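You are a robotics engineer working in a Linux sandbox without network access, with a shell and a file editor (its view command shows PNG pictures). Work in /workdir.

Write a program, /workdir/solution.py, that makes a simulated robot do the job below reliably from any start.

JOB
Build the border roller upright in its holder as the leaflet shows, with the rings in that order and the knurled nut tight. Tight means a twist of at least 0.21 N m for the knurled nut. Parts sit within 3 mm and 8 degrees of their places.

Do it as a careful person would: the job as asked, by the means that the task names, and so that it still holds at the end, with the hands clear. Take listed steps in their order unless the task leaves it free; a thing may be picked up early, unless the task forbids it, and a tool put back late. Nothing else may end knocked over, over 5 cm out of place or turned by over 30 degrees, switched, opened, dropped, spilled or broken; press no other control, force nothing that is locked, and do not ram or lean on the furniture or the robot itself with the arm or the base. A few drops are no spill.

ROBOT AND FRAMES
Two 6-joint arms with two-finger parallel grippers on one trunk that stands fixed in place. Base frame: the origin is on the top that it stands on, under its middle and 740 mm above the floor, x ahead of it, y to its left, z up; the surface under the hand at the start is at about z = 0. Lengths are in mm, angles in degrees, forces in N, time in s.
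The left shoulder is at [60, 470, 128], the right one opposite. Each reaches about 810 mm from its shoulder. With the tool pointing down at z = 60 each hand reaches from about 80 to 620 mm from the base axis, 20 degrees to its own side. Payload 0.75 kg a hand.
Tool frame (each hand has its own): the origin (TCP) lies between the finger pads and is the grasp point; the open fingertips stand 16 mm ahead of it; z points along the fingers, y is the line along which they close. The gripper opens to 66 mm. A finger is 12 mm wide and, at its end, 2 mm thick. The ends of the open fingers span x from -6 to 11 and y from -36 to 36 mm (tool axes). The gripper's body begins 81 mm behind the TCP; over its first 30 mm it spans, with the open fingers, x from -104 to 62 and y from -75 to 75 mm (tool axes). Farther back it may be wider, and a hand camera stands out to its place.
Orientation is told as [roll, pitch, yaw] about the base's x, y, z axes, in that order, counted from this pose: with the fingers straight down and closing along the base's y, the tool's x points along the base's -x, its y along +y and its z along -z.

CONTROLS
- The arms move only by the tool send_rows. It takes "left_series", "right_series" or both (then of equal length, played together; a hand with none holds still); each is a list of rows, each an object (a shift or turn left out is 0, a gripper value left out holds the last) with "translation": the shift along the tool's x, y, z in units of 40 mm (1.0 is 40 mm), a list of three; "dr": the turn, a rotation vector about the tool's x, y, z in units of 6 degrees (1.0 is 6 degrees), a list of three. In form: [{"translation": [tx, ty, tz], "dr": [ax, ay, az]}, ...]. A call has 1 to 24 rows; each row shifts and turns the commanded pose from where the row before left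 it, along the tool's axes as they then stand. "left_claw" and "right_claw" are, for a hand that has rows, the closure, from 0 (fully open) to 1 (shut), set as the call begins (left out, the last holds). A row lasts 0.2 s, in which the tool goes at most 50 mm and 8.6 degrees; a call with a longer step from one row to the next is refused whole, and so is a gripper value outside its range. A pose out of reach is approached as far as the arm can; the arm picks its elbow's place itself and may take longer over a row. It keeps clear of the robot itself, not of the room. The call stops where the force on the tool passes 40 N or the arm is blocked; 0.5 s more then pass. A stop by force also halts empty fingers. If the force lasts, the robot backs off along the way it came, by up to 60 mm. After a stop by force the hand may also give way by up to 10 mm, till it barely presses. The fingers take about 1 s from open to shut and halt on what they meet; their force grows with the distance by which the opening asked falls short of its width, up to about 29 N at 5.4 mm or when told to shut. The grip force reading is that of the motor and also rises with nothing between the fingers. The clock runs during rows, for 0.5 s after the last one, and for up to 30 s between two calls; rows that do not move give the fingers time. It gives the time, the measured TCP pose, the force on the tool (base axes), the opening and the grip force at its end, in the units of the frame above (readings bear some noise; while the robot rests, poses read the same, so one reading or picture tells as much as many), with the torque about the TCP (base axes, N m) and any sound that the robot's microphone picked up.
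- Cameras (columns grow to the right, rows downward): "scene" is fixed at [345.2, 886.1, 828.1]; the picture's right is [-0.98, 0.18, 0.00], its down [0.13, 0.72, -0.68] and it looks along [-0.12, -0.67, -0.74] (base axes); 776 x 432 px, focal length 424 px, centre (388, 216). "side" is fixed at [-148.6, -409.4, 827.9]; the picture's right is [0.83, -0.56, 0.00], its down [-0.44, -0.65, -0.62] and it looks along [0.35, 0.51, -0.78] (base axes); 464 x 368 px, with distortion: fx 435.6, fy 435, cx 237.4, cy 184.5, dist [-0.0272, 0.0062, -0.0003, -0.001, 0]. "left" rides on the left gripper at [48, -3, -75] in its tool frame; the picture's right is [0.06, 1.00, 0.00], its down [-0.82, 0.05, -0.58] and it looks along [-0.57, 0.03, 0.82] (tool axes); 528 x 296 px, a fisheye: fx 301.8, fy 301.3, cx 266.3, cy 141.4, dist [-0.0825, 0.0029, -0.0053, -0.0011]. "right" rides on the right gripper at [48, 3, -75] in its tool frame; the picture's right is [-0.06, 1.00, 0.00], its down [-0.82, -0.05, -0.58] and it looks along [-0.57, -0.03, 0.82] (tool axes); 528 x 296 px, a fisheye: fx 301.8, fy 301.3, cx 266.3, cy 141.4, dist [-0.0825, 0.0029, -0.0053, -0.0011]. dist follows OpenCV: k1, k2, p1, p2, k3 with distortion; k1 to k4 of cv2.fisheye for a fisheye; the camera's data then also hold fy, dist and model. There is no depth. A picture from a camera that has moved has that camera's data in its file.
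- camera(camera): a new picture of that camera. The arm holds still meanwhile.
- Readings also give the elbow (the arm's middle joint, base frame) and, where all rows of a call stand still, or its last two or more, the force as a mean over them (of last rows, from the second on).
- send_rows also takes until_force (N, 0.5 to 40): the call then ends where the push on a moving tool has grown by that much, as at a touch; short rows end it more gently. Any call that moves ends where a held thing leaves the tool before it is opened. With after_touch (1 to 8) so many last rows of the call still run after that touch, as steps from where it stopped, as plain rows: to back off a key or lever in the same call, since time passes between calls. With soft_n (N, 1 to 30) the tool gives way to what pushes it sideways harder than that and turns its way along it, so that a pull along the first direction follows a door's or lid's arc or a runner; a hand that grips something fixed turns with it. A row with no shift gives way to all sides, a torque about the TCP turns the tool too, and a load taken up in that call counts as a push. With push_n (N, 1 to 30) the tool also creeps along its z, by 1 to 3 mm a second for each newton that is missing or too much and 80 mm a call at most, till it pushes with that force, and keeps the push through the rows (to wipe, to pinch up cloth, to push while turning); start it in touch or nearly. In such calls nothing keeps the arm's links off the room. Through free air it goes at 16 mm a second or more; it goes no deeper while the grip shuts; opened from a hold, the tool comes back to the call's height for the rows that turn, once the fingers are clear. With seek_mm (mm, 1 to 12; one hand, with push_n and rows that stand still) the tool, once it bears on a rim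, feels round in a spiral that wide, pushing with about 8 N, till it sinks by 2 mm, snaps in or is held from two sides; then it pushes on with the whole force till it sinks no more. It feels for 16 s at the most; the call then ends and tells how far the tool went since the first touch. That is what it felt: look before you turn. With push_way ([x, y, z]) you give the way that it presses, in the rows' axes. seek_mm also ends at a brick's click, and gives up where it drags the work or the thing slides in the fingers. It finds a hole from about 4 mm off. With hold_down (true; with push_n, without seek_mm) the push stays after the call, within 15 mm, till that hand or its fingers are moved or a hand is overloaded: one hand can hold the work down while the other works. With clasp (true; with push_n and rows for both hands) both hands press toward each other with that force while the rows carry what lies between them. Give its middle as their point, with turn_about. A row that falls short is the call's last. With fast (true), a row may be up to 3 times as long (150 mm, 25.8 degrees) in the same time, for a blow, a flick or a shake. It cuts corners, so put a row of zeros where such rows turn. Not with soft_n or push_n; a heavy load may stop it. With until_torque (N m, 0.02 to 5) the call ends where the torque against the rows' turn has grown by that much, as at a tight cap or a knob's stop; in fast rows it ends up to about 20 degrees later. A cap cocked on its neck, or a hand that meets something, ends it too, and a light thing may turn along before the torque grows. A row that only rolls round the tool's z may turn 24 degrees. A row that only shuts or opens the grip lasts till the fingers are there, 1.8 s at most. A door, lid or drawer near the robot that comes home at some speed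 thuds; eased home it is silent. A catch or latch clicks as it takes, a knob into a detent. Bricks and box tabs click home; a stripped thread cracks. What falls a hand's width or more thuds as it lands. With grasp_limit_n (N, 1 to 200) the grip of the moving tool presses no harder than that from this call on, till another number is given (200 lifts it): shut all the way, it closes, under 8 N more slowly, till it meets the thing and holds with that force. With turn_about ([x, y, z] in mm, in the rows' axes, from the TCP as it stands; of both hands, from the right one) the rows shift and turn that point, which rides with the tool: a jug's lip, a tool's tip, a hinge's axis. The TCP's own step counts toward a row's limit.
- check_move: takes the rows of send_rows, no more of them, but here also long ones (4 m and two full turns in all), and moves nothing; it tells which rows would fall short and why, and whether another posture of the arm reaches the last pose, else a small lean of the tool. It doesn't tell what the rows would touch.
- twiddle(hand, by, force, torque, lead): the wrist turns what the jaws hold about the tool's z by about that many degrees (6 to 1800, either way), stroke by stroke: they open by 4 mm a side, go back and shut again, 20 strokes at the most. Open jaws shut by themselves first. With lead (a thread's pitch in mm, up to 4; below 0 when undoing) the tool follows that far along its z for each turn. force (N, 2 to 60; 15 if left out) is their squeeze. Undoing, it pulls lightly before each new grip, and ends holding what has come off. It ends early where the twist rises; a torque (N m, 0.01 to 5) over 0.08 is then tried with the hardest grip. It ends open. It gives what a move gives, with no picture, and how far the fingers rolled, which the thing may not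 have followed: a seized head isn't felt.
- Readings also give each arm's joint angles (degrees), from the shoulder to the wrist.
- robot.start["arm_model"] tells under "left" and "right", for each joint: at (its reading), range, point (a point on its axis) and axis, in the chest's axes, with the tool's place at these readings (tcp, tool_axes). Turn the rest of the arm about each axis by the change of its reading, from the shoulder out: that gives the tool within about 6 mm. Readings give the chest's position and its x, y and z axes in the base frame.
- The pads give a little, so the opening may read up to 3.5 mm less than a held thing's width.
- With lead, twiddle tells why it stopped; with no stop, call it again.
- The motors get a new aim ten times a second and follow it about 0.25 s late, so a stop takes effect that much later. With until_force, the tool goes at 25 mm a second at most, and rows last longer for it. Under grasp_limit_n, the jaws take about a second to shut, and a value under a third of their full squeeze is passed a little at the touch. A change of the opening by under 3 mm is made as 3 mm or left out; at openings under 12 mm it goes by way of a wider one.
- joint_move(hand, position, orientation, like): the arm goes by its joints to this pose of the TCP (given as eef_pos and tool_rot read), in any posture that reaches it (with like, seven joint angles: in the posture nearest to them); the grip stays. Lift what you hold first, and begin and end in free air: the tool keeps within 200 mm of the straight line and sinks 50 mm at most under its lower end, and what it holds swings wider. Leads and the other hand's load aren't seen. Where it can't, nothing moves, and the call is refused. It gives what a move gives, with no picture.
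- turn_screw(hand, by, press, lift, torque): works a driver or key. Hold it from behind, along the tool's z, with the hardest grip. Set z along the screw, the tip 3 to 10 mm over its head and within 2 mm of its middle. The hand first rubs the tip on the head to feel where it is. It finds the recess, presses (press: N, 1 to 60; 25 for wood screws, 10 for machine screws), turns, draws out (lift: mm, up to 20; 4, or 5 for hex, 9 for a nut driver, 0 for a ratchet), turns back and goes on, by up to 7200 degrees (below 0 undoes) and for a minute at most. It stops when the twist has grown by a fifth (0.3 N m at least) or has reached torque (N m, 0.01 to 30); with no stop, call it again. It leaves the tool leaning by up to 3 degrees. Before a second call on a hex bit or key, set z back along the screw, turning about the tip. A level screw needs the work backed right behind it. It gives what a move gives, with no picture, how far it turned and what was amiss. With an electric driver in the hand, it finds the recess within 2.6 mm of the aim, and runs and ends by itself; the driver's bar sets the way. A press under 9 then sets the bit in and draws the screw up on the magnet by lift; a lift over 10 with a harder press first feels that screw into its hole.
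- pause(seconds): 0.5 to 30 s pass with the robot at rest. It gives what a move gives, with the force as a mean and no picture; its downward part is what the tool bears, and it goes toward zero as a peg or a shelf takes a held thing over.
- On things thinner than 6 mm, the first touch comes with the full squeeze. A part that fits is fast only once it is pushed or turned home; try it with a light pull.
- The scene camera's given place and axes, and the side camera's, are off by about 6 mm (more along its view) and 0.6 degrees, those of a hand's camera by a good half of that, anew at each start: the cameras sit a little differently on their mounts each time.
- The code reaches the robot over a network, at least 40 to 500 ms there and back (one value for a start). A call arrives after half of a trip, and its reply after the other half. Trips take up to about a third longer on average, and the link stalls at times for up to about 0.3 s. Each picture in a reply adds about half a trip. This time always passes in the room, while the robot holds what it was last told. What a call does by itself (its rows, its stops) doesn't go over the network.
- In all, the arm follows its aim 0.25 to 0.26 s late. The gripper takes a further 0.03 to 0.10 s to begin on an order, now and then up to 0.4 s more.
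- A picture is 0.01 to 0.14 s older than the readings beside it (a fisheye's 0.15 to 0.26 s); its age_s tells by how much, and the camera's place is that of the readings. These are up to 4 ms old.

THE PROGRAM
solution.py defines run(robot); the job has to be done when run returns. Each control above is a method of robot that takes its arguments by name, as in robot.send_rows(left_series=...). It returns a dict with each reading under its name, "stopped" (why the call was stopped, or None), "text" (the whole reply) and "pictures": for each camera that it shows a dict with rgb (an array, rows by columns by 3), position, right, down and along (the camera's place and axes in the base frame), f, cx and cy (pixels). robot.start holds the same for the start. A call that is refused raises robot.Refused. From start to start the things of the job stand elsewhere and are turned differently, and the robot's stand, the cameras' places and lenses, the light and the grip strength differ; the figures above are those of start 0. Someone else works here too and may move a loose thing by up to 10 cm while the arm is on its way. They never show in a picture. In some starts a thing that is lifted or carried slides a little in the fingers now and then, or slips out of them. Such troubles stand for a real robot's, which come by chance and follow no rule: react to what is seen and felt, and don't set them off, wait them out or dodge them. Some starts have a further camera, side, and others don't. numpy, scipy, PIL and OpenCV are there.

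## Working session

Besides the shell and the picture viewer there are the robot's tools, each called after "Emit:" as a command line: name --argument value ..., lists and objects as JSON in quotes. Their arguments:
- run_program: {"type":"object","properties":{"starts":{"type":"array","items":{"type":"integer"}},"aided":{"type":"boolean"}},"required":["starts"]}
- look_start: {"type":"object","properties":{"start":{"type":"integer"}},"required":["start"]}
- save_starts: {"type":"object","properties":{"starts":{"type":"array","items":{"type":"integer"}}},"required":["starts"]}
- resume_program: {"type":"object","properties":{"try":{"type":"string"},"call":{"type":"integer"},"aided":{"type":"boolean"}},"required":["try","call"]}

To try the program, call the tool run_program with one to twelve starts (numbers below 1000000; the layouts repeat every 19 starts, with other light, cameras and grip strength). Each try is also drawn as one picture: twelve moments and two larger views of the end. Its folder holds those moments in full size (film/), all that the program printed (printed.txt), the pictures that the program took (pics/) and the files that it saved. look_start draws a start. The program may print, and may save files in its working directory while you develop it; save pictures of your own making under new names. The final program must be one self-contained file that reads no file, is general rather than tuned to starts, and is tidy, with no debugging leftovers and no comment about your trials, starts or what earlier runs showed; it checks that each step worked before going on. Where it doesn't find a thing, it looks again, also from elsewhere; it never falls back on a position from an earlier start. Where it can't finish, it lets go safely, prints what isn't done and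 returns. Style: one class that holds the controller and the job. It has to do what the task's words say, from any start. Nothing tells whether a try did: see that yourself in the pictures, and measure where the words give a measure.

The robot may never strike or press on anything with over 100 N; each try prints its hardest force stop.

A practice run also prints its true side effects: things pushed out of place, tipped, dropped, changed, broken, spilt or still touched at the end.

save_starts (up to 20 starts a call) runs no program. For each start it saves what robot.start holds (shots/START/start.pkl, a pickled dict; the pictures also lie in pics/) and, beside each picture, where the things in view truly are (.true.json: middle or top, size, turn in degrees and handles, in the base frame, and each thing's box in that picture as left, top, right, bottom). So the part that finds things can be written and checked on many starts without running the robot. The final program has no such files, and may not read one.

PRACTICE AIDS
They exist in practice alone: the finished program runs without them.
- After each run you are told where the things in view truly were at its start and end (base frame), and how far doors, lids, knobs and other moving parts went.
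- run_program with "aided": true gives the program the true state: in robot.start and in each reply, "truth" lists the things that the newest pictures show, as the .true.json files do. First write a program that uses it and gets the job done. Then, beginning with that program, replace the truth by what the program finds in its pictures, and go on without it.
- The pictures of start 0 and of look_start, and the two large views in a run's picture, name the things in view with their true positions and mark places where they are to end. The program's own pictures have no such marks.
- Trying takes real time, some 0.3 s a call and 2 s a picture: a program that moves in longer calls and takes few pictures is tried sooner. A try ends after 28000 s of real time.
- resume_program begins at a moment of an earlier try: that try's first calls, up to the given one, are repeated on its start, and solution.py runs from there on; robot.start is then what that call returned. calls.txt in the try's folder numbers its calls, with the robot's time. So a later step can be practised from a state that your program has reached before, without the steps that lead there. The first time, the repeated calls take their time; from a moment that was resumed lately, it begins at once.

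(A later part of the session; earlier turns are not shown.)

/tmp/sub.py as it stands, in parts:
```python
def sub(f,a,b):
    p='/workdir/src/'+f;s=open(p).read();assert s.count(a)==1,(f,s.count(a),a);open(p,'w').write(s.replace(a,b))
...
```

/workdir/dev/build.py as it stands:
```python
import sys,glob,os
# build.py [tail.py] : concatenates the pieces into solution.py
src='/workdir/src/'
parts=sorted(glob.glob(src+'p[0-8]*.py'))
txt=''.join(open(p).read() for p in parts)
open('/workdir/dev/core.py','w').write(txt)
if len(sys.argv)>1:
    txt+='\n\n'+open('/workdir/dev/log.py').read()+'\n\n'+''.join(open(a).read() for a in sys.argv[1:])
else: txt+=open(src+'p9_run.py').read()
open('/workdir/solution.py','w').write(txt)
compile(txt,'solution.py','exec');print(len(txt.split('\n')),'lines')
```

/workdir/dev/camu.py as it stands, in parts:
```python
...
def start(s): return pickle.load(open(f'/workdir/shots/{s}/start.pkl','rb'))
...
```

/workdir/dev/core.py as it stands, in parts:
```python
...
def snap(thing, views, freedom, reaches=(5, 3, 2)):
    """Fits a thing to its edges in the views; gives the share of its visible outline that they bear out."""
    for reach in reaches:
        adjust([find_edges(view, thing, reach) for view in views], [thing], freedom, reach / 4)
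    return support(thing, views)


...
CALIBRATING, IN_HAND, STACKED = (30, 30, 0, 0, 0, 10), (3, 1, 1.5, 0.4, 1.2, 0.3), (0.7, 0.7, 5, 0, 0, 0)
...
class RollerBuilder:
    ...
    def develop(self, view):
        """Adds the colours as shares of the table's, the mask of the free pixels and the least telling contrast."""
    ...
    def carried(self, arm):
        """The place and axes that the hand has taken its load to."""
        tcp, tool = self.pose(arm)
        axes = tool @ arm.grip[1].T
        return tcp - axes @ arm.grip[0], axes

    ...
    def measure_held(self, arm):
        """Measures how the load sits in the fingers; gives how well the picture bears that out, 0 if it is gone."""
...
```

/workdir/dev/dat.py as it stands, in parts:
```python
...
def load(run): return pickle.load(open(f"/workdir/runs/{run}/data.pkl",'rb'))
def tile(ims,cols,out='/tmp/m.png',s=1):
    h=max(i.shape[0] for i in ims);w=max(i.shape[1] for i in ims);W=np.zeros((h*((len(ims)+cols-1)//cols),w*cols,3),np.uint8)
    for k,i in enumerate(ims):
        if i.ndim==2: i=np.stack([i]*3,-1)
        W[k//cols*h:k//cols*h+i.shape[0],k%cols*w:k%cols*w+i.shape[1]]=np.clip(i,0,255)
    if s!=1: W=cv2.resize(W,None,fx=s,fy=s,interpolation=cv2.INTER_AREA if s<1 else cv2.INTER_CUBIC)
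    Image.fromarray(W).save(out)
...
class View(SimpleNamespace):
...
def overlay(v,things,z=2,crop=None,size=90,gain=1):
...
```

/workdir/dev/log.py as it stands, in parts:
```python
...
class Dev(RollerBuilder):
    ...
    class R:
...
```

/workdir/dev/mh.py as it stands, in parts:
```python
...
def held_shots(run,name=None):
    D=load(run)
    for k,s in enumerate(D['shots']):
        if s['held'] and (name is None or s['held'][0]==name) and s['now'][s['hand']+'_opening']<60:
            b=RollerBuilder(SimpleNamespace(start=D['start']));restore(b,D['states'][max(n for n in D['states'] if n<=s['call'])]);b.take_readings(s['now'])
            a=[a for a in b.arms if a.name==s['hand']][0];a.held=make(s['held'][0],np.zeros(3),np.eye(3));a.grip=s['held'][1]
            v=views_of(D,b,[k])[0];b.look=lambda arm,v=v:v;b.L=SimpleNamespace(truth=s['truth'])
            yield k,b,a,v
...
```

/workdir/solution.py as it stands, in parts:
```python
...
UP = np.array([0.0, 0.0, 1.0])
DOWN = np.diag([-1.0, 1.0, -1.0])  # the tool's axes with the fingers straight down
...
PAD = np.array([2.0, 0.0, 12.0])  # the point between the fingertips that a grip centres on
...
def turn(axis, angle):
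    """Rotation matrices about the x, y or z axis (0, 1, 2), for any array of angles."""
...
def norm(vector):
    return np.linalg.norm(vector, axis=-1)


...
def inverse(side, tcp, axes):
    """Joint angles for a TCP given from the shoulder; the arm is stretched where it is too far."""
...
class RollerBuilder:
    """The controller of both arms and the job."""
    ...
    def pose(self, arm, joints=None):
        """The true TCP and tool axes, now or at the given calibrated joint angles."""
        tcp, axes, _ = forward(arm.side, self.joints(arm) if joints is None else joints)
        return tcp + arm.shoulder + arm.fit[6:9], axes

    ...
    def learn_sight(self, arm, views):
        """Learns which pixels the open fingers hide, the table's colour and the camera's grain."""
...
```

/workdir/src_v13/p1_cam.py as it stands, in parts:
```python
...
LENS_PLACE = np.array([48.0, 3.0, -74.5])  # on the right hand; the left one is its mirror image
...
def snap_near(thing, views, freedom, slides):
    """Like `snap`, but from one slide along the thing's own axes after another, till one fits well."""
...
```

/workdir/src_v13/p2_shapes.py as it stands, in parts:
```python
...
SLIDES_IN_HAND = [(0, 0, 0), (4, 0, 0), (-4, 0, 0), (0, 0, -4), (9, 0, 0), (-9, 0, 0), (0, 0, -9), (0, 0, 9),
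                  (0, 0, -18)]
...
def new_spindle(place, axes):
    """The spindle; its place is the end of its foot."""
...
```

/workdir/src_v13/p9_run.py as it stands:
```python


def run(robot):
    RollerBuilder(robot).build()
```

```bash
cd /workdir; sed -n 200,560p solution.py
```

```text
def to_pixels(lens, points):
    """Pixels of points given in a fisheye camera's axes."""
    out = np.maximum(np.hypot(points[..., 0], points[..., 1]), 1e-9)
    angle = np.minimum(np.arctan2(out, points[..., 2]), 1.35)
    scale = angle * bend_angle(lens, angle) / out
    return points[..., :2] * scale[..., None] * [lens["f"], lens["fy"]] + [lens["cx"], lens["cy"]]


def pixel_rays(lens, pixels):
    flat = (pixels - [lens["cx"], lens["cy"]]) / [lens["f"], lens["fy"]]
    angle = norm(flat)
    for _ in range(10):
        angle = norm(flat) / bend_angle(lens, angle)
    return np.concatenate([unit(flat) * np.sin(angle)[..., None], np.cos(angle)[..., None]], -1)


def camera_pose(arm, read, fit):
    """The true place and axes of a hand camera; `fit` holds the errors that FIT_SPREAD lists."""
    tcp, axes, _ = forward(arm.side, read + fit[:6])
    place = LENS_PLACE * [1, arm.side, 1] + arm.mount @ fit[9:12]
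    return arm.shoulder + fit[6:9] + tcp + axes @ place, axes @ arm.mount @ from_vector(fit[12:])


def eye(view):
    return camera_pose(view.arm, view.read, view.arm.fit)


def project(view, points):
    place, axes = eye(view)
    return to_pixels(view.arm.lens, (points - place) @ axes)


def sample(image, pixels):
    """The image at an array of pixels with two or more axes; zero outside it."""
    grid = pixels.reshape(-1, pixels.shape[-2], 2).astype(np.float32)
    out = cv2.remap(image, grid, None, cv2.INTER_LINEAR)
    return out.reshape(pixels.shape[:-1] + image.shape[2:])


def plane(area, height, step):
    """A grid of points on a level plane; its first axis runs along x and its second along y."""
    x, y = np.meshgrid(*(np.arange(low, high, step) for low, high in area.T), indexing="ij")
    return np.stack([x, y, np.full_like(x, height)], -1)


def around(place, reach):
    return place[:2] + np.array([[-reach], [reach]])


def from_above(view, grid):
    """The picture laid onto a grid of points, and where it is not hidden by the fingers."""
    pixels = project(view, grid)
    return sample(view.image, pixels), sample(view.clear, pixels) > 0.99


def correlate(field, kernel):
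    return cv2.filter2D(field.astype(np.float32), -1, kernel.astype(np.float32), borderType=cv2.BORDER_CONSTANT)


def like_table(colours):
    """Which colours, given as shares of the table's, could be the bare table's."""
    level = colours.mean(-1)
    return (level > 0.7) & (level < 1.25) & (np.ptp(colours, axis=-1) < 0.13 * level)


def edge_field(views, grid):
    """Edges that the views agree on in a plane, as complex numbers at twice the angle of their normal."""
    total, weights = np.zeros(grid.shape[:2], complex), np.zeros(grid.shape[:2])
    colours = np.zeros(grid.shape)
    for view in views:
        image, seen = from_above(view, grid)
        slope = cv2.Sobel(image, -1, 0, 1) / 8 + 1j * cv2.Sobel(image, -1, 1, 0) / 8
        edge = (slope * slope).sum(-1)
        offset = eye(view)[0] - grid
        weight = cv2.erode(seen.astype(np.uint8), np.ones((3, 3))) * offset[..., 2] / norm(offset) ** 3 * 1e6
        total += weight * edge / (np.abs(edge) + 0.04 ** 2)
        colours += weight[..., None] * image
        weights += weight
    return total / (weights + 0.3), colours / (weights[..., None] + 1e-6), weights


def match_outline(field, points, tangents, step):
    """How well an edge field bears out an outline that is laid on each of its cells, up to 1."""
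    half = int(np.abs(points[:, :2]).max() / step) + 4
    kernel = np.zeros((2 * half + 1, 2 * half + 1), complex)
    cells = np.round(points[:, :2] / step).astype(int) + half
    np.add.at(kernel, tuple(cells.T), -(tangents[:, 0] + 1j * tangents[:, 1]) ** 2 / len(points))
    return correlate(field.real, kernel.real) + correlate(field.imag, kernel.imag)


def peaks(score, floor, apart, most):
    """Cells of the highest local maxima of a score."""
    cells = np.argwhere((score == maximum_filter(score, apart)) & (score > floor))
    return sorted(map(tuple, cells), key=lambda cell: -score[cell])[:most]


def find_edges(view, thing, reach):
    """Searches the picture across a thing's expected outline, by `reach` pixels either way."""
    place, axes = eye(view)
    points, tangents = thing.outline((place - thing.place) @ thing.axes)
    seen = (points @ thing.axes.T + thing.place - place) @ axes
    pixels = to_pixels(view.arm.lens, seen)
    along = unit(to_pixels(view.arm.lens, seen + 0.1 * tangents @ thing.axes.T @ axes) - pixels)
    across = along[:, ::-1] * [-1, 1]
    offsets = np.arange(-reach - 1.5, reach + 1.6, 0.5)
    probes = pixels[:, None] + offsets[:, None] * across[:, None]
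    shown = (sample(view.clear, probes[:, len(offsets) // 2 + np.array([-3, 0, 3])]) > 0.99).all(1)
    profile = sum(sample(view.image, probes + shift * along[:, None]) for shift in (-1.5, 0, 1.5)) / 3
    slope = norm(profile[:, 3:] - profile[:, :-3])
    offsets = (offsets[3:] + offsets[:-3]) / 2
    crest = np.where((slope[:, 1:-1] >= slope[:, 2:]) & (slope[:, 1:-1] >= slope[:, :-2]), slope[:, 1:-1], 0)
    best = np.argmax(np.sqrt(crest) * np.exp(-0.5 * (offsets[1:-1] / reach) ** 2), 1)
    before, top, after = (slope[np.arange(len(best)), best + shift] for shift in range(3))
    offset = offsets[best + 1] + 0.25 * np.clip((after - before) / np.maximum(2 * top - before - after, 1e-6), -2, 2)
    found = shown & (crest.max(1) > 0) & (top > view.grain)
    return SimpleNamespace(
        view=view, thing=thing, points=points[found], across=across[found], offset=offset[found],
        pixels=(pixels + offset[:, None] * across)[found], shown=int(shown.sum()), total=len(points))


def adjust(marks, things, freedom, softness, arms=()):
    """Moves the things, and calibrates the arms, till the outlines lie on the edges that were marked.

    `freedom` is the expected error of each thing along and about its own x, y and z, through its middle.
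    """
    marks = [mark for mark in marks if len(mark.points)]
    free = np.flatnonzero(freedom)
    starts = [(thing.place, thing.axes) for thing in things]
    fixed = [eye(mark.view) for mark in marks]

    def misses(values):
        for i, arm in enumerate(arms):
            arm.fit = values[15 * i:15 * i + 15] * FIT_SPREAD
        for thing, (place, axes), share in zip(things, starts, values[15 * len(arms):].reshape(len(things), -1)):
            change = np.zeros(6)
            change[free] = share * np.asarray(freedom)[free]
            thing.axes = axes @ from_vector(change[3:])
            thing.place = place + axes @ change[:3] + (axes - thing.axes)[:, 2] * thing.height / 2
        out = []
        for mark, (place, axes) in zip(marks, [eye(mark.view) for mark in marks] if arms else fixed):
            seen = (mark.points @ mark.thing.axes.T + mark.thing.place - place) @ axes
            miss = ((to_pixels(mark.view.arm.lens, seen) - mark.pixels) * mark.across).sum(1) / softness
            out.append(np.sign(miss) * np.sqrt(np.log1p(miss * miss)) * softness)
        return np.concatenate(out + [values])

    first = np.concatenate([arm.fit / FIT_SPREAD for arm in arms] + [np.zeros(len(free) * len(things))])
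    misses(least_squares(misses, first, max_nfev=15, ftol=1e-4).x)


def snap(thing, views, freedom, reaches=(5, 3, 2)):
    """Fits a thing to its edges in the views; gives the share of its visible outline that they bear out."""
    for reach in reaches:
        adjust([find_edges(view, thing, reach) for view in views], [thing], freedom, reach / 4)
    return support(thing, views)


def snap_near(thing, views, freedom, slides):
    """Like `snap`, but from one slide along the thing's own axes after another, till one fits well."""
    place, axes, fits = thing.place, thing.axes, []
    for slide in slides:
        thing.place, thing.axes = place + axes @ slide, axes
        fits.append((snap(thing, views, freedom, (8, 4, 2.5)) - 0.01 * norm(slide), thing.place, thing.axes))
        if fits[-1][0] > 0.8:
            break
    score, thing.place, thing.axes = max(fits, key=lambda fit: fit[0])
    return score


def support(thing, views):
    """The share of an outline that the views bear out; each must show much of it, unless shut fingers hide it."""
    marks = [find_edges(view, thing, 3) for view in views]
    marks = [mark for mark in marks if mark.shown > (0.4 if mark.view.opening > 20 else 0.15) * mark.total]
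    near = [np.abs(mark.offset) < max(1.2, 150 / norm(eye(mark.view)[0] - thing.place)) for mark in marks]
    return sum(hits.sum() for hits in near) / max(sum(mark.shown for mark in marks), 1)


# ------------------------------------------------------------------ the things of the job

PLATE, PLATE_TOP, PLATE_ROUNDING = (45.1, 55.1), 9.0, 4.1
BOSS, BOSS_TOP, SOCKET_MOUTH = 22.2, 34.4, 9.25
SCREW = np.array([32.0, 42.0])  # one of the four that hold the plate down
LEAFLET_HALF, LEAFLET_SLANT = 210.0, 30.0
BLOCK, BLOCK_TOP, BOTTLE_TOP = 35.0, 32.0, 120.0


def circle(radius, height, count, middle=(0, 0)):
    """Points, tangents and outward normals of a level circle."""
    out = turn(2, np.arange(count) * 360 / count)
    return out[..., 0] * radius + [*middle, height], out[..., 1], out[..., 0]


def rectangle(half_x, half_y, height, count, part=0.85):
    """Points, tangents and outward normals of the middle part of a level rectangle's sides."""
    sides = np.repeat(turn(2, np.arange(4) * 90), count, 0)
    run = np.tile(np.linspace(-part, part, count), 4)[:, None]
    return (sides[..., 0] + run * sides[..., 1]) * [half_x, half_y, 0] + height * UP, sides[..., 1], sides[..., 0]


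def joined(*pieces):
    """Points and tangents of several pieces of outline, each with a mask of what is visible."""
    return (np.vstack([piece[0][shown] for piece, shown in pieces]),
            np.vstack([piece[1][shown] for piece, shown in pieces]))


def holder_outline(viewer):
    def beside_boss(points):
        heights = np.linspace(0, 1, 6)[:, None] * (BOSS_TOP - points[:, 2]) / (viewer[2] - points[:, 2])
        return np.abs((points + heights[..., None] * (viewer - points))[..., :2]).max(-1).min(0) > BOSS + 3

    points, tangents, normals = rectangle(PLATE[0] - PLATE_ROUNDING, PLATE[1] - PLATE_ROUNDING, 0, 14, 0.9)
    points[:, 2] = np.where(((viewer - points) * normals).sum(1) > 0, PLATE_ROUNDING, PLATE_TOP - PLATE_ROUNDING)
    rim = unit(np.cross(tangents, viewer - points))
    points = points + rim * PLATE_ROUNDING * np.sign((rim * normals).sum(1))[:, None]
    pieces = [((points, tangents), beside_boss(points)), (rectangle(BOSS, BOSS, BOSS_TOP, 10), slice(None)),
              (rectangle(SOCKET_MOUTH, SOCKET_MOUTH, BOSS_TOP, 4, 0.7), slice(None))]
    for middle in product(*np.outer(SCREW, (-1, 1))):
        washer = circle(7.3, 9.3, 10, middle)
        facing = ((viewer - washer[0]) * washer[2]).sum(1) > -0.3 * viewer[2]
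        pieces.append((washer, beside_boss(washer[0]) & facing))
    return joined(*pieces)


def new_holder(place, axes):
    def distance(points):
        local = np.abs((points - holder.place) @ holder.axes)
        return np.min([solid(local) for solid in pieces], axis=0)

    pieces = [slab(0, np.eye(3), half) for half in ((*PLATE, PLATE_TOP - 2), (BOSS, BOSS, BOSS_TOP))]
    pieces.append(post(SCREW, 8, PLATE_TOP + 4))
    holder = SimpleNamespace(place=place, axes=axes, outline=holder_outline, height=BOSS_TOP, solids=[distance])
    return holder


def spot_holder(view, area, yaws):
    """The best place and yaw in one picture for the holder's dark plate on the bare table, with a score."""
    step = 3.0
    grid = plane(area, 6.0, step)
    image, seen = from_above(view, grid)
    level = image.mean(-1)
    bluish = (image[..., 2] > 1.12 * image[..., 0]) & (np.ptp(image, axis=-1) < 0.42)
    dark = seen & (level > 0.25) & (level < 0.8) & bluish
    bare = seen & like_table(image)
    best = (0.0, None, None)
    for yaw in yaws:
        local = plane(np.array([[-90, -90], [91, 91]]), 0, step) @ turn(2, yaw)
        out = (np.abs(local[..., :2]) - PLATE).max(-1)
        inside, outside = (out > -16) & (out < 0), (out > 0) & (out < 14)
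        score = correlate(dark, inside / inside.sum()) * correlate(bare, outside / outside.sum())
        if score.max() > best[0]:
            best = (score.max(), grid[np.unravel_index(score.argmax(), score.shape)] * [1, 1, 0], yaw)
    return best


# Radius of the top face, thickness and width in the fingers.
SIZES = {"end disc": (25.2, 10.0, 51.0), "spacer": (18.85, 10.0, 38.0), "nut": (15.4, 12.0, 31.0),
         "blue ring": (24.0, 16.0, 50.0), "red ring": (24.0, 16.0, 50.0),
         "yellow ring": (24.0, 16.0, 50.0), "green ring": (24.0, 16.0, 50.0)}
LEAFLET_ORDER = ("end disc", "blue ring", "spacer", "red ring", "spacer", "yellow ring", "spacer", "green ring",
                 "end disc")
# Heights along the spindle, from the end of its foot.
COLLAR_LOW, COLLAR_HIGH, BAR_TOP, TAPER_TOP, STUD_TOP = 24.0, 30.0, 139.0, 145.0, 157.0
BAR, COLLAR, STUD = 7.0, 15.0, 3.8
SEAT = 10.0  # the height of the foot's end in the holder
# Freedoms of a fit (see `adjust`).
FLAT, UPRIGHT, ANY_WAY = (10, 10, 0, 0, 0, 0), (10, 10, 0, 0, 0, 15), (10,) * 6
ON_EDGE, LEANING = (1, 10, 10, 15, 0, 0), (10, 10, 10, 15, 15, 0)
CALIBRATING, IN_HAND, STACKED = (30, 30, 0, 0, 0, 10), (3, 1, 1.5, 0.4, 1.2, 0.3), (0.7, 0.7, 5, 0, 0, 0)
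SLIDES_ON_TABLE = [(0, 0, 0), (4, 0, 0), (-4, 0, 0), (0, 4, 0), (0, -4, 0)]
SLIDES_IN_HAND = [(0, 0, 0), (4, 0, 0), (-4, 0, 0), (0, 0, -4), (9, 0, 0), (-9, 0, 0), (0, 0, -9), (0, 0, 9),
                  (0, 0, -18)]


def new_part(name, place, axes):
    """A ring, spacer, end disc or nut; its place is the middle of its lower face."""
    radius, height, width = SIZES[name]

    def outline(viewer):
        levels = sorted((0, height), key=lambda level: abs(viewer[2] - level))
        near, far = (circle(radius, level, 40) for level in levels)
        if name != "spacer":
            return near[:2]
        facing = ((viewer - far[0]) * far[2]).sum(1) > 0.03 * abs(viewer[2] - height)
        return joined((near, ~facing), (far, facing))

    part = SimpleNamespace(name=name, place=place, axes=axes, outline=outline, height=height, width=width)
    part.balls = np.c_[circle(width / 2 - 9, height / 2, 8)[0], np.full(8, 9.0)]
    part.solids = [lambda points: post(np.zeros(2), width / 2, height)((points - part.place) @ part.axes)]
    return part


def upright_lines(feet, low, high, count):
    """Points and tangents of lines along z that rise from the given points of the xy plane."""
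    heights = np.tile(np.linspace(low, high, count), len(feet))
    return np.c_[np.repeat(feet, count, 0), heights], np.tile(UP, (len(heights), 1))


def spindle_outline(viewer):
    def beside_bar(points):
        share = np.linspace(0, 1, 12)[:, None, None] * 30 / norm(viewer - points)[:, None]
        path = points + share * (viewer - points)
        return (np.abs(path[..., :2]).max(-1) > BAR + 0.5).all(0)

    corners = np.array([[1, 1], [-1, 1], [-1, -1], [1, -1]]) * BAR
    toward = unit(viewer[:2])
    sideways = np.array([-toward[1], toward[0]])
    bearing = (corners - viewer[:2]) @ sideways / ((viewer[:2] - corners) @ toward)
    facing = np.abs(viewer[:2]) > BAR + 0.15 * norm(viewer[:2])
    shown = {np.argmin(bearing), np.argmax(bearing)} | ({np.argmax(corners @ toward)} if facing.all() else set())
    bar = upright_lines(corners[sorted(shown)], COLLAR_HIGH + 8, BAR_TOP - 3, 18)
    stud = upright_lines(np.outer([-STUD, STUD], sideways), TAPER_TOP + 2, STUD_TOP - 2, 3)
    collar = circle(COLLAR - 0.7, COLLAR_HIGH if viewer[2] > COLLAR_HIGH else COLLAR_LOW, 32)
    tip = circle(STUD - 0.5, STUD_TOP, 10)
    ends = [rectangle(BAR, BAR, height, 6, 0.7) for height in (COLLAR_HIGH, BAR_TOP)]
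    foot = upright_lines(corners[sorted(shown)], 3, COLLAR_LOW - 8, 4)
    side_on = viewer[2] < 0.6 * norm(viewer[:2])
    ends += [rectangle(BAR, BAR, 0, 6, 0.7)] * int(side_on)
    return joined((bar, slice(None)), (stud, slice(None)), (collar, beside_bar(collar[0])), (foot, slice(side_on * 99)),
                  (tip, (tip[2][:, :2] @ toward) * np.sign(viewer[2] - STUD_TOP) < -0.5),
                  *((end, end[2][:, :2] @ toward > 0.6) for end in ends))


def new_spindle(place, axes):
    """The spindle; its place is the end of its foot."""
    def distance(points):
        local = (points - spindle.place) @ spindle.axes
        return np.minimum(rod(4 * UP, (STUD_TOP - 9) * UP, 9.5)(local), norm(local - COLLAR_LOW * UP) - COLLAR)

    balls = np.array([[0, 0, height, 9.5] for height in np.linspace(9, STUD_TOP - 9, 11)]
                     + [[0, 0, COLLAR_LOW + 3, COLLAR]])
    spindle = SimpleNamespace(name="spindle", place=place, axes=axes, outline=spindle_outline, height=STUD_TOP,
                              width=2 * BAR, balls=balls, solids=[distance])
    return spindle


def face_colour(part, views):
    """The median colour of a part's top face, from those pictures that show it."""
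    radius = SIZES[part.name][0]
    points = circle(max(radius - 6, 0.5 * radius + 6.3) if part.name != "nut" else 10, part.height, 24)[0]
    found = [from_above(view, (points @ part.axes.T + part.place)[None]) for view in views]
    colours = [colour for image, seen in found for colour in image[seen]]
    return np.median(colours, axis=0) if len(colours) > 8 else np.ones(3)


def names_for(colour):
    """The parts that may have this colour."""
    red, green, blue = colour
    if green > 1.13 * max(red, blue):
        return {"green ring"}
    if blue > 1.45 * red:
        return {"blue ring"}
    if blue < 0.76 * green and red > 0.9 * green:
        return {"yellow ring", "nut"}
    if red > 1.4 * max(green, blue):
        return {"red ring"}
    return {name for name, fits in (("spacer", green < 0.78), ("end disc", green > 0.45), ("nut", green > 1.1)) if fits}


def read_hole(part, views):
    """Turns a part's axes to its square hole; gives how plainly that shows."""
```

```bash
cd /workdir; ls runs/065_start112/pics | grep png | sed -n 38,50p; ls runs/074_start112/pics | grep png | tail -8
```

```text
141_left.png
147_right.png
150_right.png
155_right.png
158_right.png
163_left.png
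172_left.png
175_left.png
183_left.png
192_left.png
203_left.png
219_left.png
223_left.png
150_right.png
155_right.png
158_right.png
163_left.png
175_left.png
178_left.png
193_left.png
197_left.png
```

```bash
cd /workdir; cat > dev/pm.py <<'EOF'
import sys,glob,os,cv2,numpy as np
def pics(run):
    calls=[int(l.split()[0]) for l in open(f'/workdir/runs/{run}/calls.txt') if 'camera' in l]
    P=sorted([p for p in glob.glob(f'/workdir/runs/{run}/pics/*.png') if not os.path.basename(p).startswith('000_')],key=lambda p:int(os.path.basename(p).split('_')[0]))
    return dict(zip(calls,P))
if __name__=='__main__':
    M=pics(sys.argv[1]);ims=[cv2.resize(cv2.imread(M[int(c)]),None,fx=1.5,fy=1.5) for c in sys.argv[2:]]
    print([M[int(c)] for c in sys.argv[2:]])
    cv2.imwrite('/workdir/dev/pm.png',np.vstack(ims))
EOF
python3 dev/pm.py 065_start112 135 143 146; cat runs/065_start112/pics/172_left.json; ls -la runs/*/data.pkl | wc -l
```

```text
['/workdir/runs/065_start112/pics/163_left.png', '/workdir/runs/065_start112/pics/172_left.png', '/workdir/runs/065_start112/pics/175_left.png']
{"position": [420.9, 311.1, 188.4], "right": [-0.3369, 0.941, -0.0311], "down": [0.6894, 0.2691, 0.6726], "along": [0.6412, 0.2051, -0.7394], "f": 301.8, "cx": 266.3, "cy": 141.4, "fy": 301.3, "dist": [-0.0825, 0.0029, -0.0053, -0.0011], "model": "fisheye", "age_s": 0.242}40
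```

View /workdir/dev/pm.png

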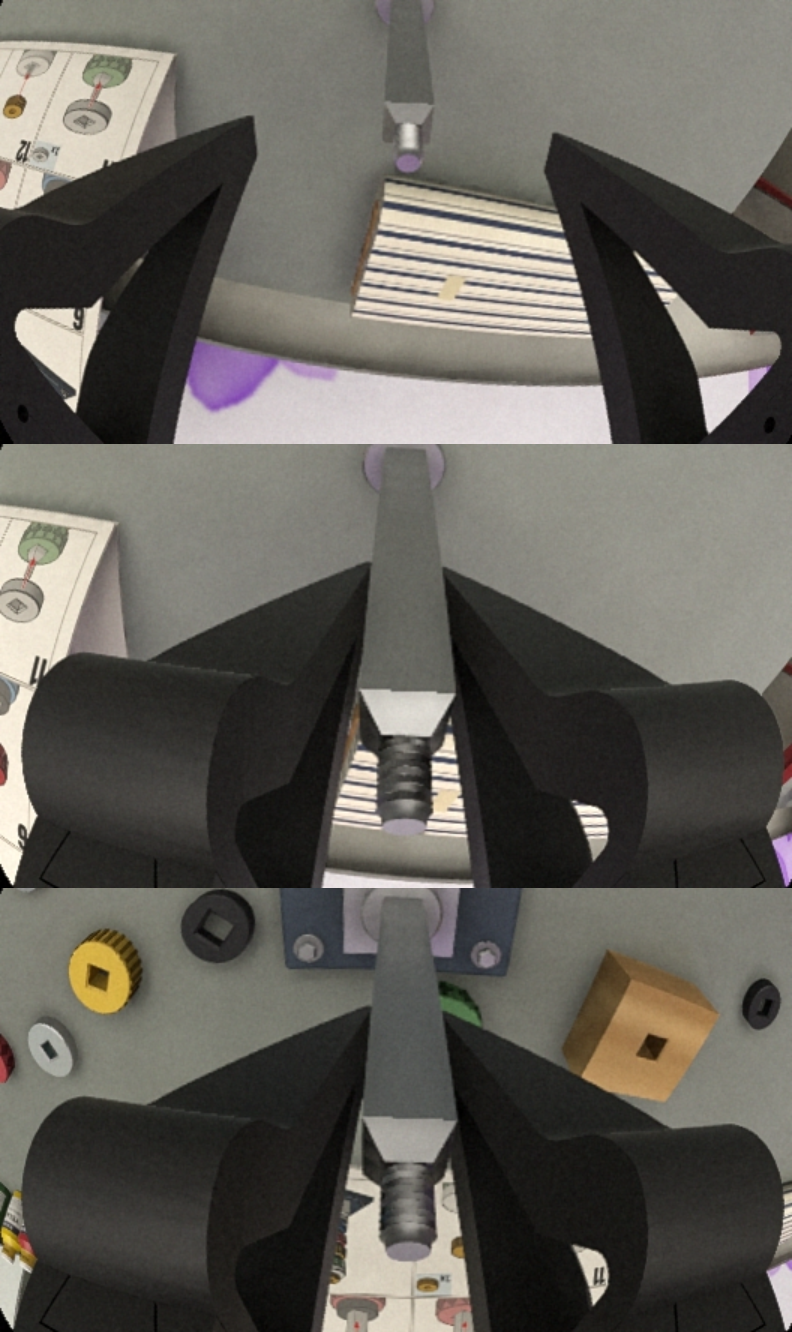

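```bash
cd /workdir/dev; python3 build.py >/dev/null; cmp ../solution.py ../final_v3.py; cat mh.py | head -60; python3 - <<'EOF'
import pickle,glob
for p in sorted(glob.glob('/workdir/runs/*/data.pkl')):
    try:
        D=pickle.load(open(p,'rb'))
        S=[s for s in D['shots'] if s.get('held') and s['held'][0]=='spindle']
        print(p.split('/')[3],len(S),sum(bool(s['truth']) for s in S),'states' in D)
    except Exception as e: print(p,str(e)[:50])
EOF
```

```text
from off import *
import sys,re
def held_shots(run,name=None):
    D=load(run)
    for k,s in enumerate(D['shots']):
        if s['held'] and (name is None or s['held'][0]==name) and s['now'][s['hand']+'_opening']<60:
            b=RollerBuilder(SimpleNamespace(start=D['start']));restore(b,D['states'][max(n for n in D['states'] if n<=s['call'])]);b.take_readings(s['now'])
            a=[a for a in b.arms if a.name==s['hand']][0];a.held=make(s['held'][0],np.zeros(3),np.eye(3));a.grip=s['held'][1]
            v=views_of(D,b,[k])[0];b.look=lambda arm,v=v:v;b.L=SimpleNamespace(truth=s['truth'])
            yield k,b,a,v
if __name__=='__main__':
    ims=[]
    for run in sys.argv[1:]:
        for k,b,a,v in held_shots(run,'spindle'):
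            p=b.carried(a);b.measure_held(a);t=a.held;tool=b.pose(a)[1]
            print(run,k,'%.2f'%support(t,[v]),'pitch %.0f'%lean((t.axes.T@tool)[:,2]),'moved',(t.place-p[0])@tool,Dev.true(b,t))
            ims.append(overlay(v,[t],1.2))
    tile(ims,3)
006_start0 0 0 False
006_start12 0 0 False
007_start1 0 0 False
007_start12 0 0 False
008_start0 0 0 False
009_start1 0 0 False
009_start4 0 0 False
011_start4 0 0 True
012_start4 0 0 True
013_start4 0 0 True
014_start4 0 0 True
015_start1 0 0 True
016_start1 0 0 True
019_start37 0 0 True
020_start37 0 0 True
021_start37 0 0 True
022_start28 0 0 True
023_start37 0 0 True
025_start2 0 0 True
032_start48 0 0 True
033_start53 0 0 True
034_start51 0 0 True
035_start50 0 0 True
036_start48 0 0 True
037_start63 0 0 True
038_start69 0 0 True
039_start51 0 0 True
041_start81 0 0 True
044_start91 0 0 True
045_start87 0 0 True
046_start91 0 0 True
047_start91 0 0 True
049_start63 0 0 True
050_start63 0 0 True
052_start105 0 0 True
053_start107 0 0 True
054_start102 0 0 True
055_start100 2 2 True
055_start95 2 2 True
074_start112 2 2 True
```

```bash
cd /workdir/dev; cat off.py; ls ../runs | tr '\n' ' ' | cut -c1-3000
```

```text
from dat import *
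import core
exec(open('/workdir/dev/log.py').read())
def at(run,call):
    D=load(run);b=RollerBuilder(SimpleNamespace(start=D['start']));n=call-D.get('base',0);restore(b,D['states'][n]);b.take_readings(last_reply(D,n));return D,b
def views_of(D,b,idx):
    A={a.name:a for a in b.arms};out=[]
    for i in idx:
        s=D['shots'][i];v=View(arm=A[s['hand']],read=s['read'],opening=s['now'][s['hand']+'_opening'],rgb=s['pic']['rgb'],tag=s['tag']);out.append(b.develop(v))
    return out
def near(run,call):
    D=load(run);n=max(k for k in D['states'] if k<=call);b=RollerBuilder(SimpleNamespace(start=D['start']));restore(b,D['states'][n]);b.take_readings(last_reply(D,call));return D,b
002_start0 003_start0 004_start10 005_start10 006_start0 006_start12 007_start1 007_start12 008_start0 009_start1 009_start4 010_start1 010_start4 011_start4 012_start4 013_start4 014_start4 015_start1 016_start1 017_start19 017_start21 017_start22 017_start24 017_start25 017_start26 017_start27 017_start30 018_start25 018_start28 018_start29 018_start31 018_start32 018_start33 018_start34 018_start35 018_start36 018_start37 019_start37 020_start37 021_start37 022_start28 023_start37 024_start38 024_start39 024_start40 024_start41 024_start42 024_start43 024_start44 024_start45 024_start46 024_start47 025_start2 026_start48 026_start49 026_start50 026_start51 026_start52 026_start53 027_start54 027_start55 027_start56 027_start57 027_start58 027_start67 028_start7771 029_start59 029_start60 029_start61 029_start62 029_start63 029_start64 029_start65 029_start66 029_start68 029_start69 029_start70 029_start71 030_start68 031_start48 031_start49 031_start50 031_start51 031_start52 031_start53 032_start48 033_start53 034_start51 035_start50 036_start48 037_start63 038_start69 039_start51 040_start72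 040_start73 040_start74 040_start75 040_start76 040_start77 040_start78 040_start79 040_start80 040_start81 040_start82 040_start83 041_start81 042_start101 042_start84 042_start85 042_start86 042_start87 042_start88 042_start89 042_start90 042_start91 042_start92 042_start93 042_start94 043_start87 043_start90 043_start91 044_start91 045_start87 046_start91 047_start91 048_start48 048_start63 048_start76 048_start81 048_start87 048_start88 048_start89 048_start90 049_start63 050_start63 051_start100 051_start102 051_start103 051_start104 051_start105 051_start106 051_start107 051_start95 051_start96 051_start97 051_start98 051_start99 052_start105 053_start107 054_start102 055_start100 055_start95 056_start95 057_start100 058_start95 059_start100 060_start100 061_start95 062_start95 063_start95 064_start100 065_start108 065_start109 065_start110 065_start111 065_start112 065_start113 065_start114 065_start115 065_start116 065_start117 065_start119 065_start120 066_start111 067_start112 068_start120 069_start109 070_start110 071_start111 072_start112 073_start116 074_start112 075_start112 076_start112 
```

```bash
cd /workdir/dev; cat > s1.py <<'EOF'
from mh import *
from pm import pics
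def cases():
    for run in ('055_start100','055_start95','074_start112'):
        for k,b,a,v in held_shots(run,'spindle'): yield run+str(k),b,a,v
    for c in (143,146):
        k,b,a,v=next(held_shots('074_start112','spindle'))
        v.rgb=cv2.imread(pics('065_start112')[c])[...,::-1].copy();b.develop(v)
        yield '065_%d'%c,b,a,v
if __name__=='__main__':
    ims=[]
    for n,b,a,v in cases():
        g=a.grip;p,ax=b.carried(a);t=a.held
        sc=b.measure_held(a);print(n,'%.2f'%sc,'moved',(t.place-p)@ax,'grip',g[0])
        ims.append(overlay(v,[t],1.0))
        out=[]
        for z in range(-54,13,6):
            t.place,t.axes=p+ax[:,2]*z,ax
            s=snap(t,[v],IN_HAND,(8,4,2.5));out.append('%d:%.2f'%((t.place-p)@ax[:,2],s))
        print('   ',' '.join(out))
    tile(ims,2)
EOF
python3 s1.py
```

```text
055_start10039 0.98 moved [-0.7 -0.3 -0.9] grip [ 1.7  0.6 91.1]
    -53:0.42 -48:0.41 -42:0.41 -37:0.43 -31:0.41 -20:0.58 -15:0.61 -4:0.84 -3:0.88 0:0.98 3:0.67 4:0.67
055_start10040 0.96 moved [0.2 0.4 0.8] grip [ 1.  -0.2 92.1]
    -55:0.54 -49:0.46 -41:0.50 -36:0.56 -29:0.54 -23:0.52 -20:0.48 -3:0.79 -1:0.90 0:0.96 2:0.83 4:0.80
055_start9539 0.88 moved [-1.2  0.3  1.7] grip [ 2.7  0.8 89.9]
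    -55:0.46 -49:0.46 -43:0.44 -38:0.42 -32:0.34 -19:0.51 -11:0.55 -5:0.67 -2:0.72 1:0.88 3:0.79 5:0.67
055_start9540 0.77 moved [0.  1.1 0.8] grip [ 3.3 -0.8 88.3]
    -55:0.58 -48:0.50 -40:0.35 -35:0.41 -30:0.43 -24:0.46 -15:0.49 -7:0.60 0:0.77 0:0.77 5:0.67 8:0.60
074_start11239 0.79 moved [-0.2 -0.3  0.9] grip [-1.4 -0.5 90.8]
    -54:0.42 -48:0.38 -41:0.40 -35:0.50 -31:0.42 -23:0.47 -18:0.45 -14:0.53 -2:0.61 0:0.71 3:0.62 12:0.50
074_start11240 0.85 moved [-3.3 -0.2  2.2] grip [-0.5  0.2 89.9]
    -54:0.46 -46:0.46 -41:0.43 -33:0.41 -28:0.41 -23:0.49 -18:0.42 -1:0.59 1:0.85 2:0.87 2:0.89 11:0.48
065_143 0.60 moved [-8.2 -0.2 -1.6] grip [-1.4 -0.5 90.8]
    -51:0.69 -41:0.67 -37:0.63 -32:0.81 -28:0.88 -23:0.73 -17:0.62 -10:0.67 -6:0.68 1:0.48 7:0.35 13:0.27
065_146 0.60 moved [-2.2 -0.6 -2.9] grip [-1.4 -0.5 90.8]
    -51:0.56 -43:0.68 -36:0.77 -29:0.92 -29:0.92 -25:0.75 -20:0.83 -11:0.56 -4:0.54 1:0.46 4:0.46 14:0.44
```

```bash
cd /workdir; cp -r src src_v14; cd dev; cat sub.py; cat dat.py | head -50; grep -n "SLIDES_IN_HAND\|0.01 \* norm(slide)" ../src/*.py; nproc; sed -n 128,150p ../runs/065_start109/calls.txt; ls ../runs/042_start84/pics | wc -l;  ls ../runs/051_start96/pics | wc -l; ls ../runs/040_start72/pics | wc -l
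```

```text
def sub(f,a,b):
    p='/workdir/src/'+f;s=open(p).read();assert s.count(a)==1,(f,s.count(a),a);open(p,'w').write(s.replace(a,b))
def between(f,a,b,new):
    p='/workdir/src/'+f;s=open(p).read();assert s.count(a)==1,(f,s.count(a),a);i=s.index(a);j=s.index(b,i+1) if b else len(s);open(p,'w').write(s[:i]+new+s[j:])
from core import *
import pickle,glob
from PIL import Image
np.set_printoptions(precision=2,suppress=True,linewidth=200)
def load(run): return pickle.load(open(f"/workdir/runs/{run}/data.pkl",'rb'))
def tile(ims,cols,out='/tmp/m.png',s=1):
    h=max(i.shape[0] for i in ims);w=max(i.shape[1] for i in ims);W=np.zeros((h*((len(ims)+cols-1)//cols),w*cols,3),np.uint8)
    for k,i in enumerate(ims):
        if i.ndim==2: i=np.stack([i]*3,-1)
        W[k//cols*h:k//cols*h+i.shape[0],k%cols*w:k%cols*w+i.shape[1]]=np.clip(i,0,255)
    if s!=1: W=cv2.resize(W,None,fx=s,fy=s,interpolation=cv2.INTER_AREA if s<1 else cv2.INTER_CUBIC)
    Image.fromarray(W).save(out)
import time,json
class View(SimpleNamespace):
    __eq__=object.__eq__;__hash__=object.__hash__
def rebuild(run):
    D=load(run);b=RollerBuilder(SimpleNamespace(start=D['start']));A={a.name:a for a in b.arms}
    V=[View(arm=A[s['hand']],read=s['read'],opening=s['now'][s['hand']+'_opening'],rgb=s['pic']['rgb'],tag=s['tag']) for s in D['shots']]
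    for a in b.arms: b.learn_sight(a,[v for v in V if v.arm is a and v.tag=='survey'])
    for v in V: b.develop(v)
    return D,b,V
def overlay(v,things,z=2,crop=None,size=90,gain=1):
    im=np.clip(v.rgb*float(gain),0,255).astype(np.uint8)
    if crop is not None:
        c=np.round(project(v,np.array(crop,float))).astype(int);o=c-size;im=cv2.getRectSubPix(im,(2*size+1,2*size+1),(float(c[0]),float(c[1])))
    else: o=np.zeros(2)
    im=cv2.resize(im,None,fx=z,fy=z,interpolation=cv2.INTER_CUBIC)
    for t in things:
        P,_=t.outline((eye(v)[0]-t.place)@t.axes)
        for u in project(v,P@t.axes.T+t.place):
            if np.abs(u).max()<2000: cv2.circle(im,tuple(np.round(((u-o+.5)*z-.5)*16).astype(int)),12,(255,0,0),-1,cv2.LINE_AA,4)
    return im[::-1,::-1]
NAMES={'dot ring':'blue ring','diamond ring':'red ring','bar ring':'yellow ring','cross ring':'green ring','knurled nut':'nut'}
def cal(run):
    import os
    D,b,V=rebuild(run);f=f'/tmp/cal_{run}.pkl'
    if os.path.exists(f):
        fits,p,R=pickle.load(open(f,'rb'));b.holder=new_holder(p,R)
        for a,x in zip(b.arms,fits): a.fit=x
    else:
        assert b.find_holder([v for v in V if v.tag=='survey']);assert b.calibrate(V);pickle.dump(([a.fit for a in b.arms],b.holder.place,b.holder.axes),open(f,'wb'))
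    T=D['truth'];blk=[t for t in T if t['name']=='spindle block'][0];h=np.array(blk['centre'])*[1,1,0]-[80,150,0]
    for t in T:
        t['name']=NAMES.get(t['name'],t['name']);t['p']=b.holder.axes@(np.array(t['centre'])-h)+b.holder.place;t['y']=t['yaw']+heading(b.holder.axes[:,0])
    return D,b,V,T
../src/p1_cam.py:180:        fits.append((snap(thing, views, freedom, (8, 4, 2.5)) - 0.01 * norm(slide), thing.place, thing.axes))
../src/p2_shapes.py:95:SLIDES_IN_HAND = [(0, 0, 0), (4, 0, 0), (-4, 0, 0), (0, 0, -4), (9, 0, 0), (-9, 0, 0), (0, 0, -9), (0, 0, 9),
../src/p6_hand.py:94:        score = snap_near(thing, [view], IN_HAND, SLIDES_IN_HAND)
2
128 256.7 s send_rows
129 257.8 s send_rows
130 258.6 s send_rows
131 258.8 s camera
132 270.4 s send_rows
133 275.9 s send_rows
134 278.1 s send_rows
135 279.0 s send_rows
136 279.2 s camera
137 280.6 s send_rows
138 283.3 s send_rows
139 284.1 s send_rows
140 286.3 s send_rows
141 287.1 s send_rows
142 288.4 s send_rows
143 289.7 s send_rows
144 291.8 s send_rows
145 292.7 s send_rows
146 292.9 s camera
147 298.6 s send_rows
148 301.5 s send_rows
149 302.4 s send_rows
150 302.6 s camera
0
0
0ls: cannot access '../runs/042_start84/pics': No such file or directory
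ls: cannot access '../runs/051_start96/pics': No such file or directory
ls: cannot access '../runs/040_start72/pics': No such file or directory
```

```bash
cd /workdir/dev; python3 - <<'EOF'
from sub import *
sub('p1_cam.py',"""        fits.append((snap(thing, views, freedom, (8, 4, 2.5)) - 0.01 * norm(slide), thing.place, thing.axes))
""","""        fits.append((snap(thing, views, freedom, (8, 4, 2.5)) - 0.01 * min(norm(slide), 10), thing.place, thing.axes))
""")
sub('p2_shapes.py',"""(0, 0, -9), (0, 0, 9),
                  (0, 0, -18)]
""","""(0, 0, -9), (0, 0, 9)]
SLIDES_OF_BAR = [(0, 0, -slide) for slide in range(14, 55, 4)]
""")
sub('p6_hand.py',"""        score = snap_near(thing, [view], IN_HAND, SLIDES_IN_HAND)
""","""        slides = SLIDES_IN_HAND + (SLIDES_OF_BAR if thing.name == "spindle" else [])
        score = snap_near(thing, [view], IN_HAND, slides)
""")
EOF
python3 build.py; cp ../final_v3.py ../solution.py; python3 s1.py | grep moved
cat > s2.py <<'EOF'
from off import *
from pm import pics
D0=load('074_start112')
def setup(run):
    P=list(pics(run).values());start=dict(D0['start']);start['pictures']=dict(start['pictures'])
    b=RollerBuilder(SimpleNamespace(start=start));A={a.name:a for a in b.arms};V=[]
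    for p in P[:44]:
        j=json.load(open(p[:-3]+'json'));a=A[p[:-4].split('_')[-1]];a.lens={k:j[k] for k in("f","fy","cx","cy","dist")}
        cam=np.stack([j['right'],j['down'],j['along']],1);ax=cam@a.mount.T;tcp=np.array(j['position'])-ax@(LENS_PLACE*[1,a.side,1])
        V.append(View(arm=a,read=inverse(a.side,tcp-a.shoulder,ax),opening=66,rgb=cv2.imread(p)[...,::-1].copy()))
    for a in b.arms: b.learn_sight(a,[v for v in V if v.arm is a][:9])
    return b,V
ims=[]
for s in (108,109,110,111,112,113,114,115,116,117,119,120):
    b,V=setup(f'065_start{s}')
    for v in V[39:41]:
        a=v.arm;v.opening=a.opening=13.7;b.develop(v);a.read=v.read;b.look=lambda arm,v=v:v
        tool=b.pose(a,V[39].read)[1];z=b.pose(a,V[39].read)[0][2]
        best=[]
        for pitch in (-20,-10,0,10):
            for h in (80,100):
                ax=turn(1,pitch)@DOWN;a.grip=(h*UP-ax@PAD,ax);a.held=new_spindle(*b.carried(a))
                best.append((snap(a.held,[v],IN_HAND,(8,4,2.5))-9*(abs(h+42-z)>12),pitch,h))
        _,pitch,h=max(best);ax=turn(1,pitch)@DOWN;a.grip=(h*UP-ax@PAD,ax);a.held=t=new_spindle(*b.carried(a));p,R=t.place,t.axes
        t0=time.time();sc=b.measure_held(a);dt=time.time()-t0;ims.append(overlay(v,[t],0.6));mv=(t.place-p)@R
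        wrong=[]
        for sl in SLIDES_OF_BAR:
            t.place,t.axes=p+R@sl,R;wrong.append(snap(t,[v],IN_HAND,(8,4,2.5)))
        print(s,pitch,h,'%.2f'%sc,mv,'far %.2f'%max(wrong),'%.1fs'%dt)
tile(ims,4)
EOF
python3 s2.py
```

```text
1791 lines
055_start10039 0.98 moved [-0.7 -0.3 -0.9] grip [ 1.7  0.6 91.1]
055_start10040 0.96 moved [0.2 0.4 0.8] grip [ 1.  -0.2 92.1]
055_start9539 0.88 moved [-1.2  0.3  1.7] grip [ 2.7  0.8 89.9]
055_start9540 0.77 moved [0.  1.1 0.8] grip [ 3.3 -0.8 88.3]
074_start11239 0.79 moved [-0.2 -0.3  0.9] grip [-1.4 -0.5 90.8]
074_start11240 0.85 moved [-3.3 -0.2  2.2] grip [-0.5  0.2 89.9]
065_143 0.78 moved [ -4.1  -0.2 -28.7] grip [-1.4 -0.5 90.8]
065_146 0.80 moved [  1.1  -1.  -29.6] grip [-1.4 -0.5 90.8]
108 0 80 0.71 [-2.7 -0.5  7.5] far 0.53 0.2s
108 0 80 0.71 [-1.6 -0.2  6.4] far 0.57 0.2s
109 -10 80 0.77 [-1.4 -2.1  1.8] far 0.57 0.2s
109 -10 80 0.85 [-3.6 -1.6  4.4] far 0.54 0.0s
110 0 80 0.72 [-5.4  0.7 -1.8] far 0.60 0.2s
110 -10 80 0.88 [3.2 0.1 3.3] far 0.49 0.0s
111 0 80 0.88 [-0.9  0.7  1.2] far 0.81 0.0s
111 0 80 0.87 [-0.9  0.9  1.2] far 0.63 0.0s
112 -20 80 0.64 [ -3.1  -0.4 -35.7] far 0.74 0.2s
112 -10 80 0.82 [  0.   -0.9 -25.9] far 0.92 0.2s
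113 0 80 0.85 [ 4.  -0.6 -5.4] far 0.55 0.0s
113 0 80 0.80 [ 4.  -0.7 -4.8] far 0.49 0.3s
114 -10 80 0.73 [3.9 0.5 0.2] far 0.35 0.2s
114 -10 80 0.67 [4.2 0.9 1.6] far 0.50 0.3s
115 0 80 0.81 [-2.4  1.5  4. ] far 0.61 0.0s
115 0 80 0.76 [-3.9  1.4  7.5] far 0.62 0.3s
116 0 80 0.66 [ 5.1 -0.2 -1. ] far 0.49 0.2s
116 0 80 0.88 [ 2.4 -0.3  4.1] far 0.46 0.0s
117 0 80 0.94 [-4.5  1.2  3.3] far 0.75 0.0s
117 0 80 0.88 [-4.5  1.3  3.6] far 0.68 0.0s
119 0 80 0.89 [-3.  -1.5  1.9] far 0.75 0.0s
119 0 80 0.85 [-2.8 -1.5  1.9] far 0.80 0.0s
120 -20 80 0.53 [-8.9  0.5  1.4] far 0.59 0.3s
120 -20 80 0.46 [-11.    0.2   0.4] far 0.50 0.2s
```

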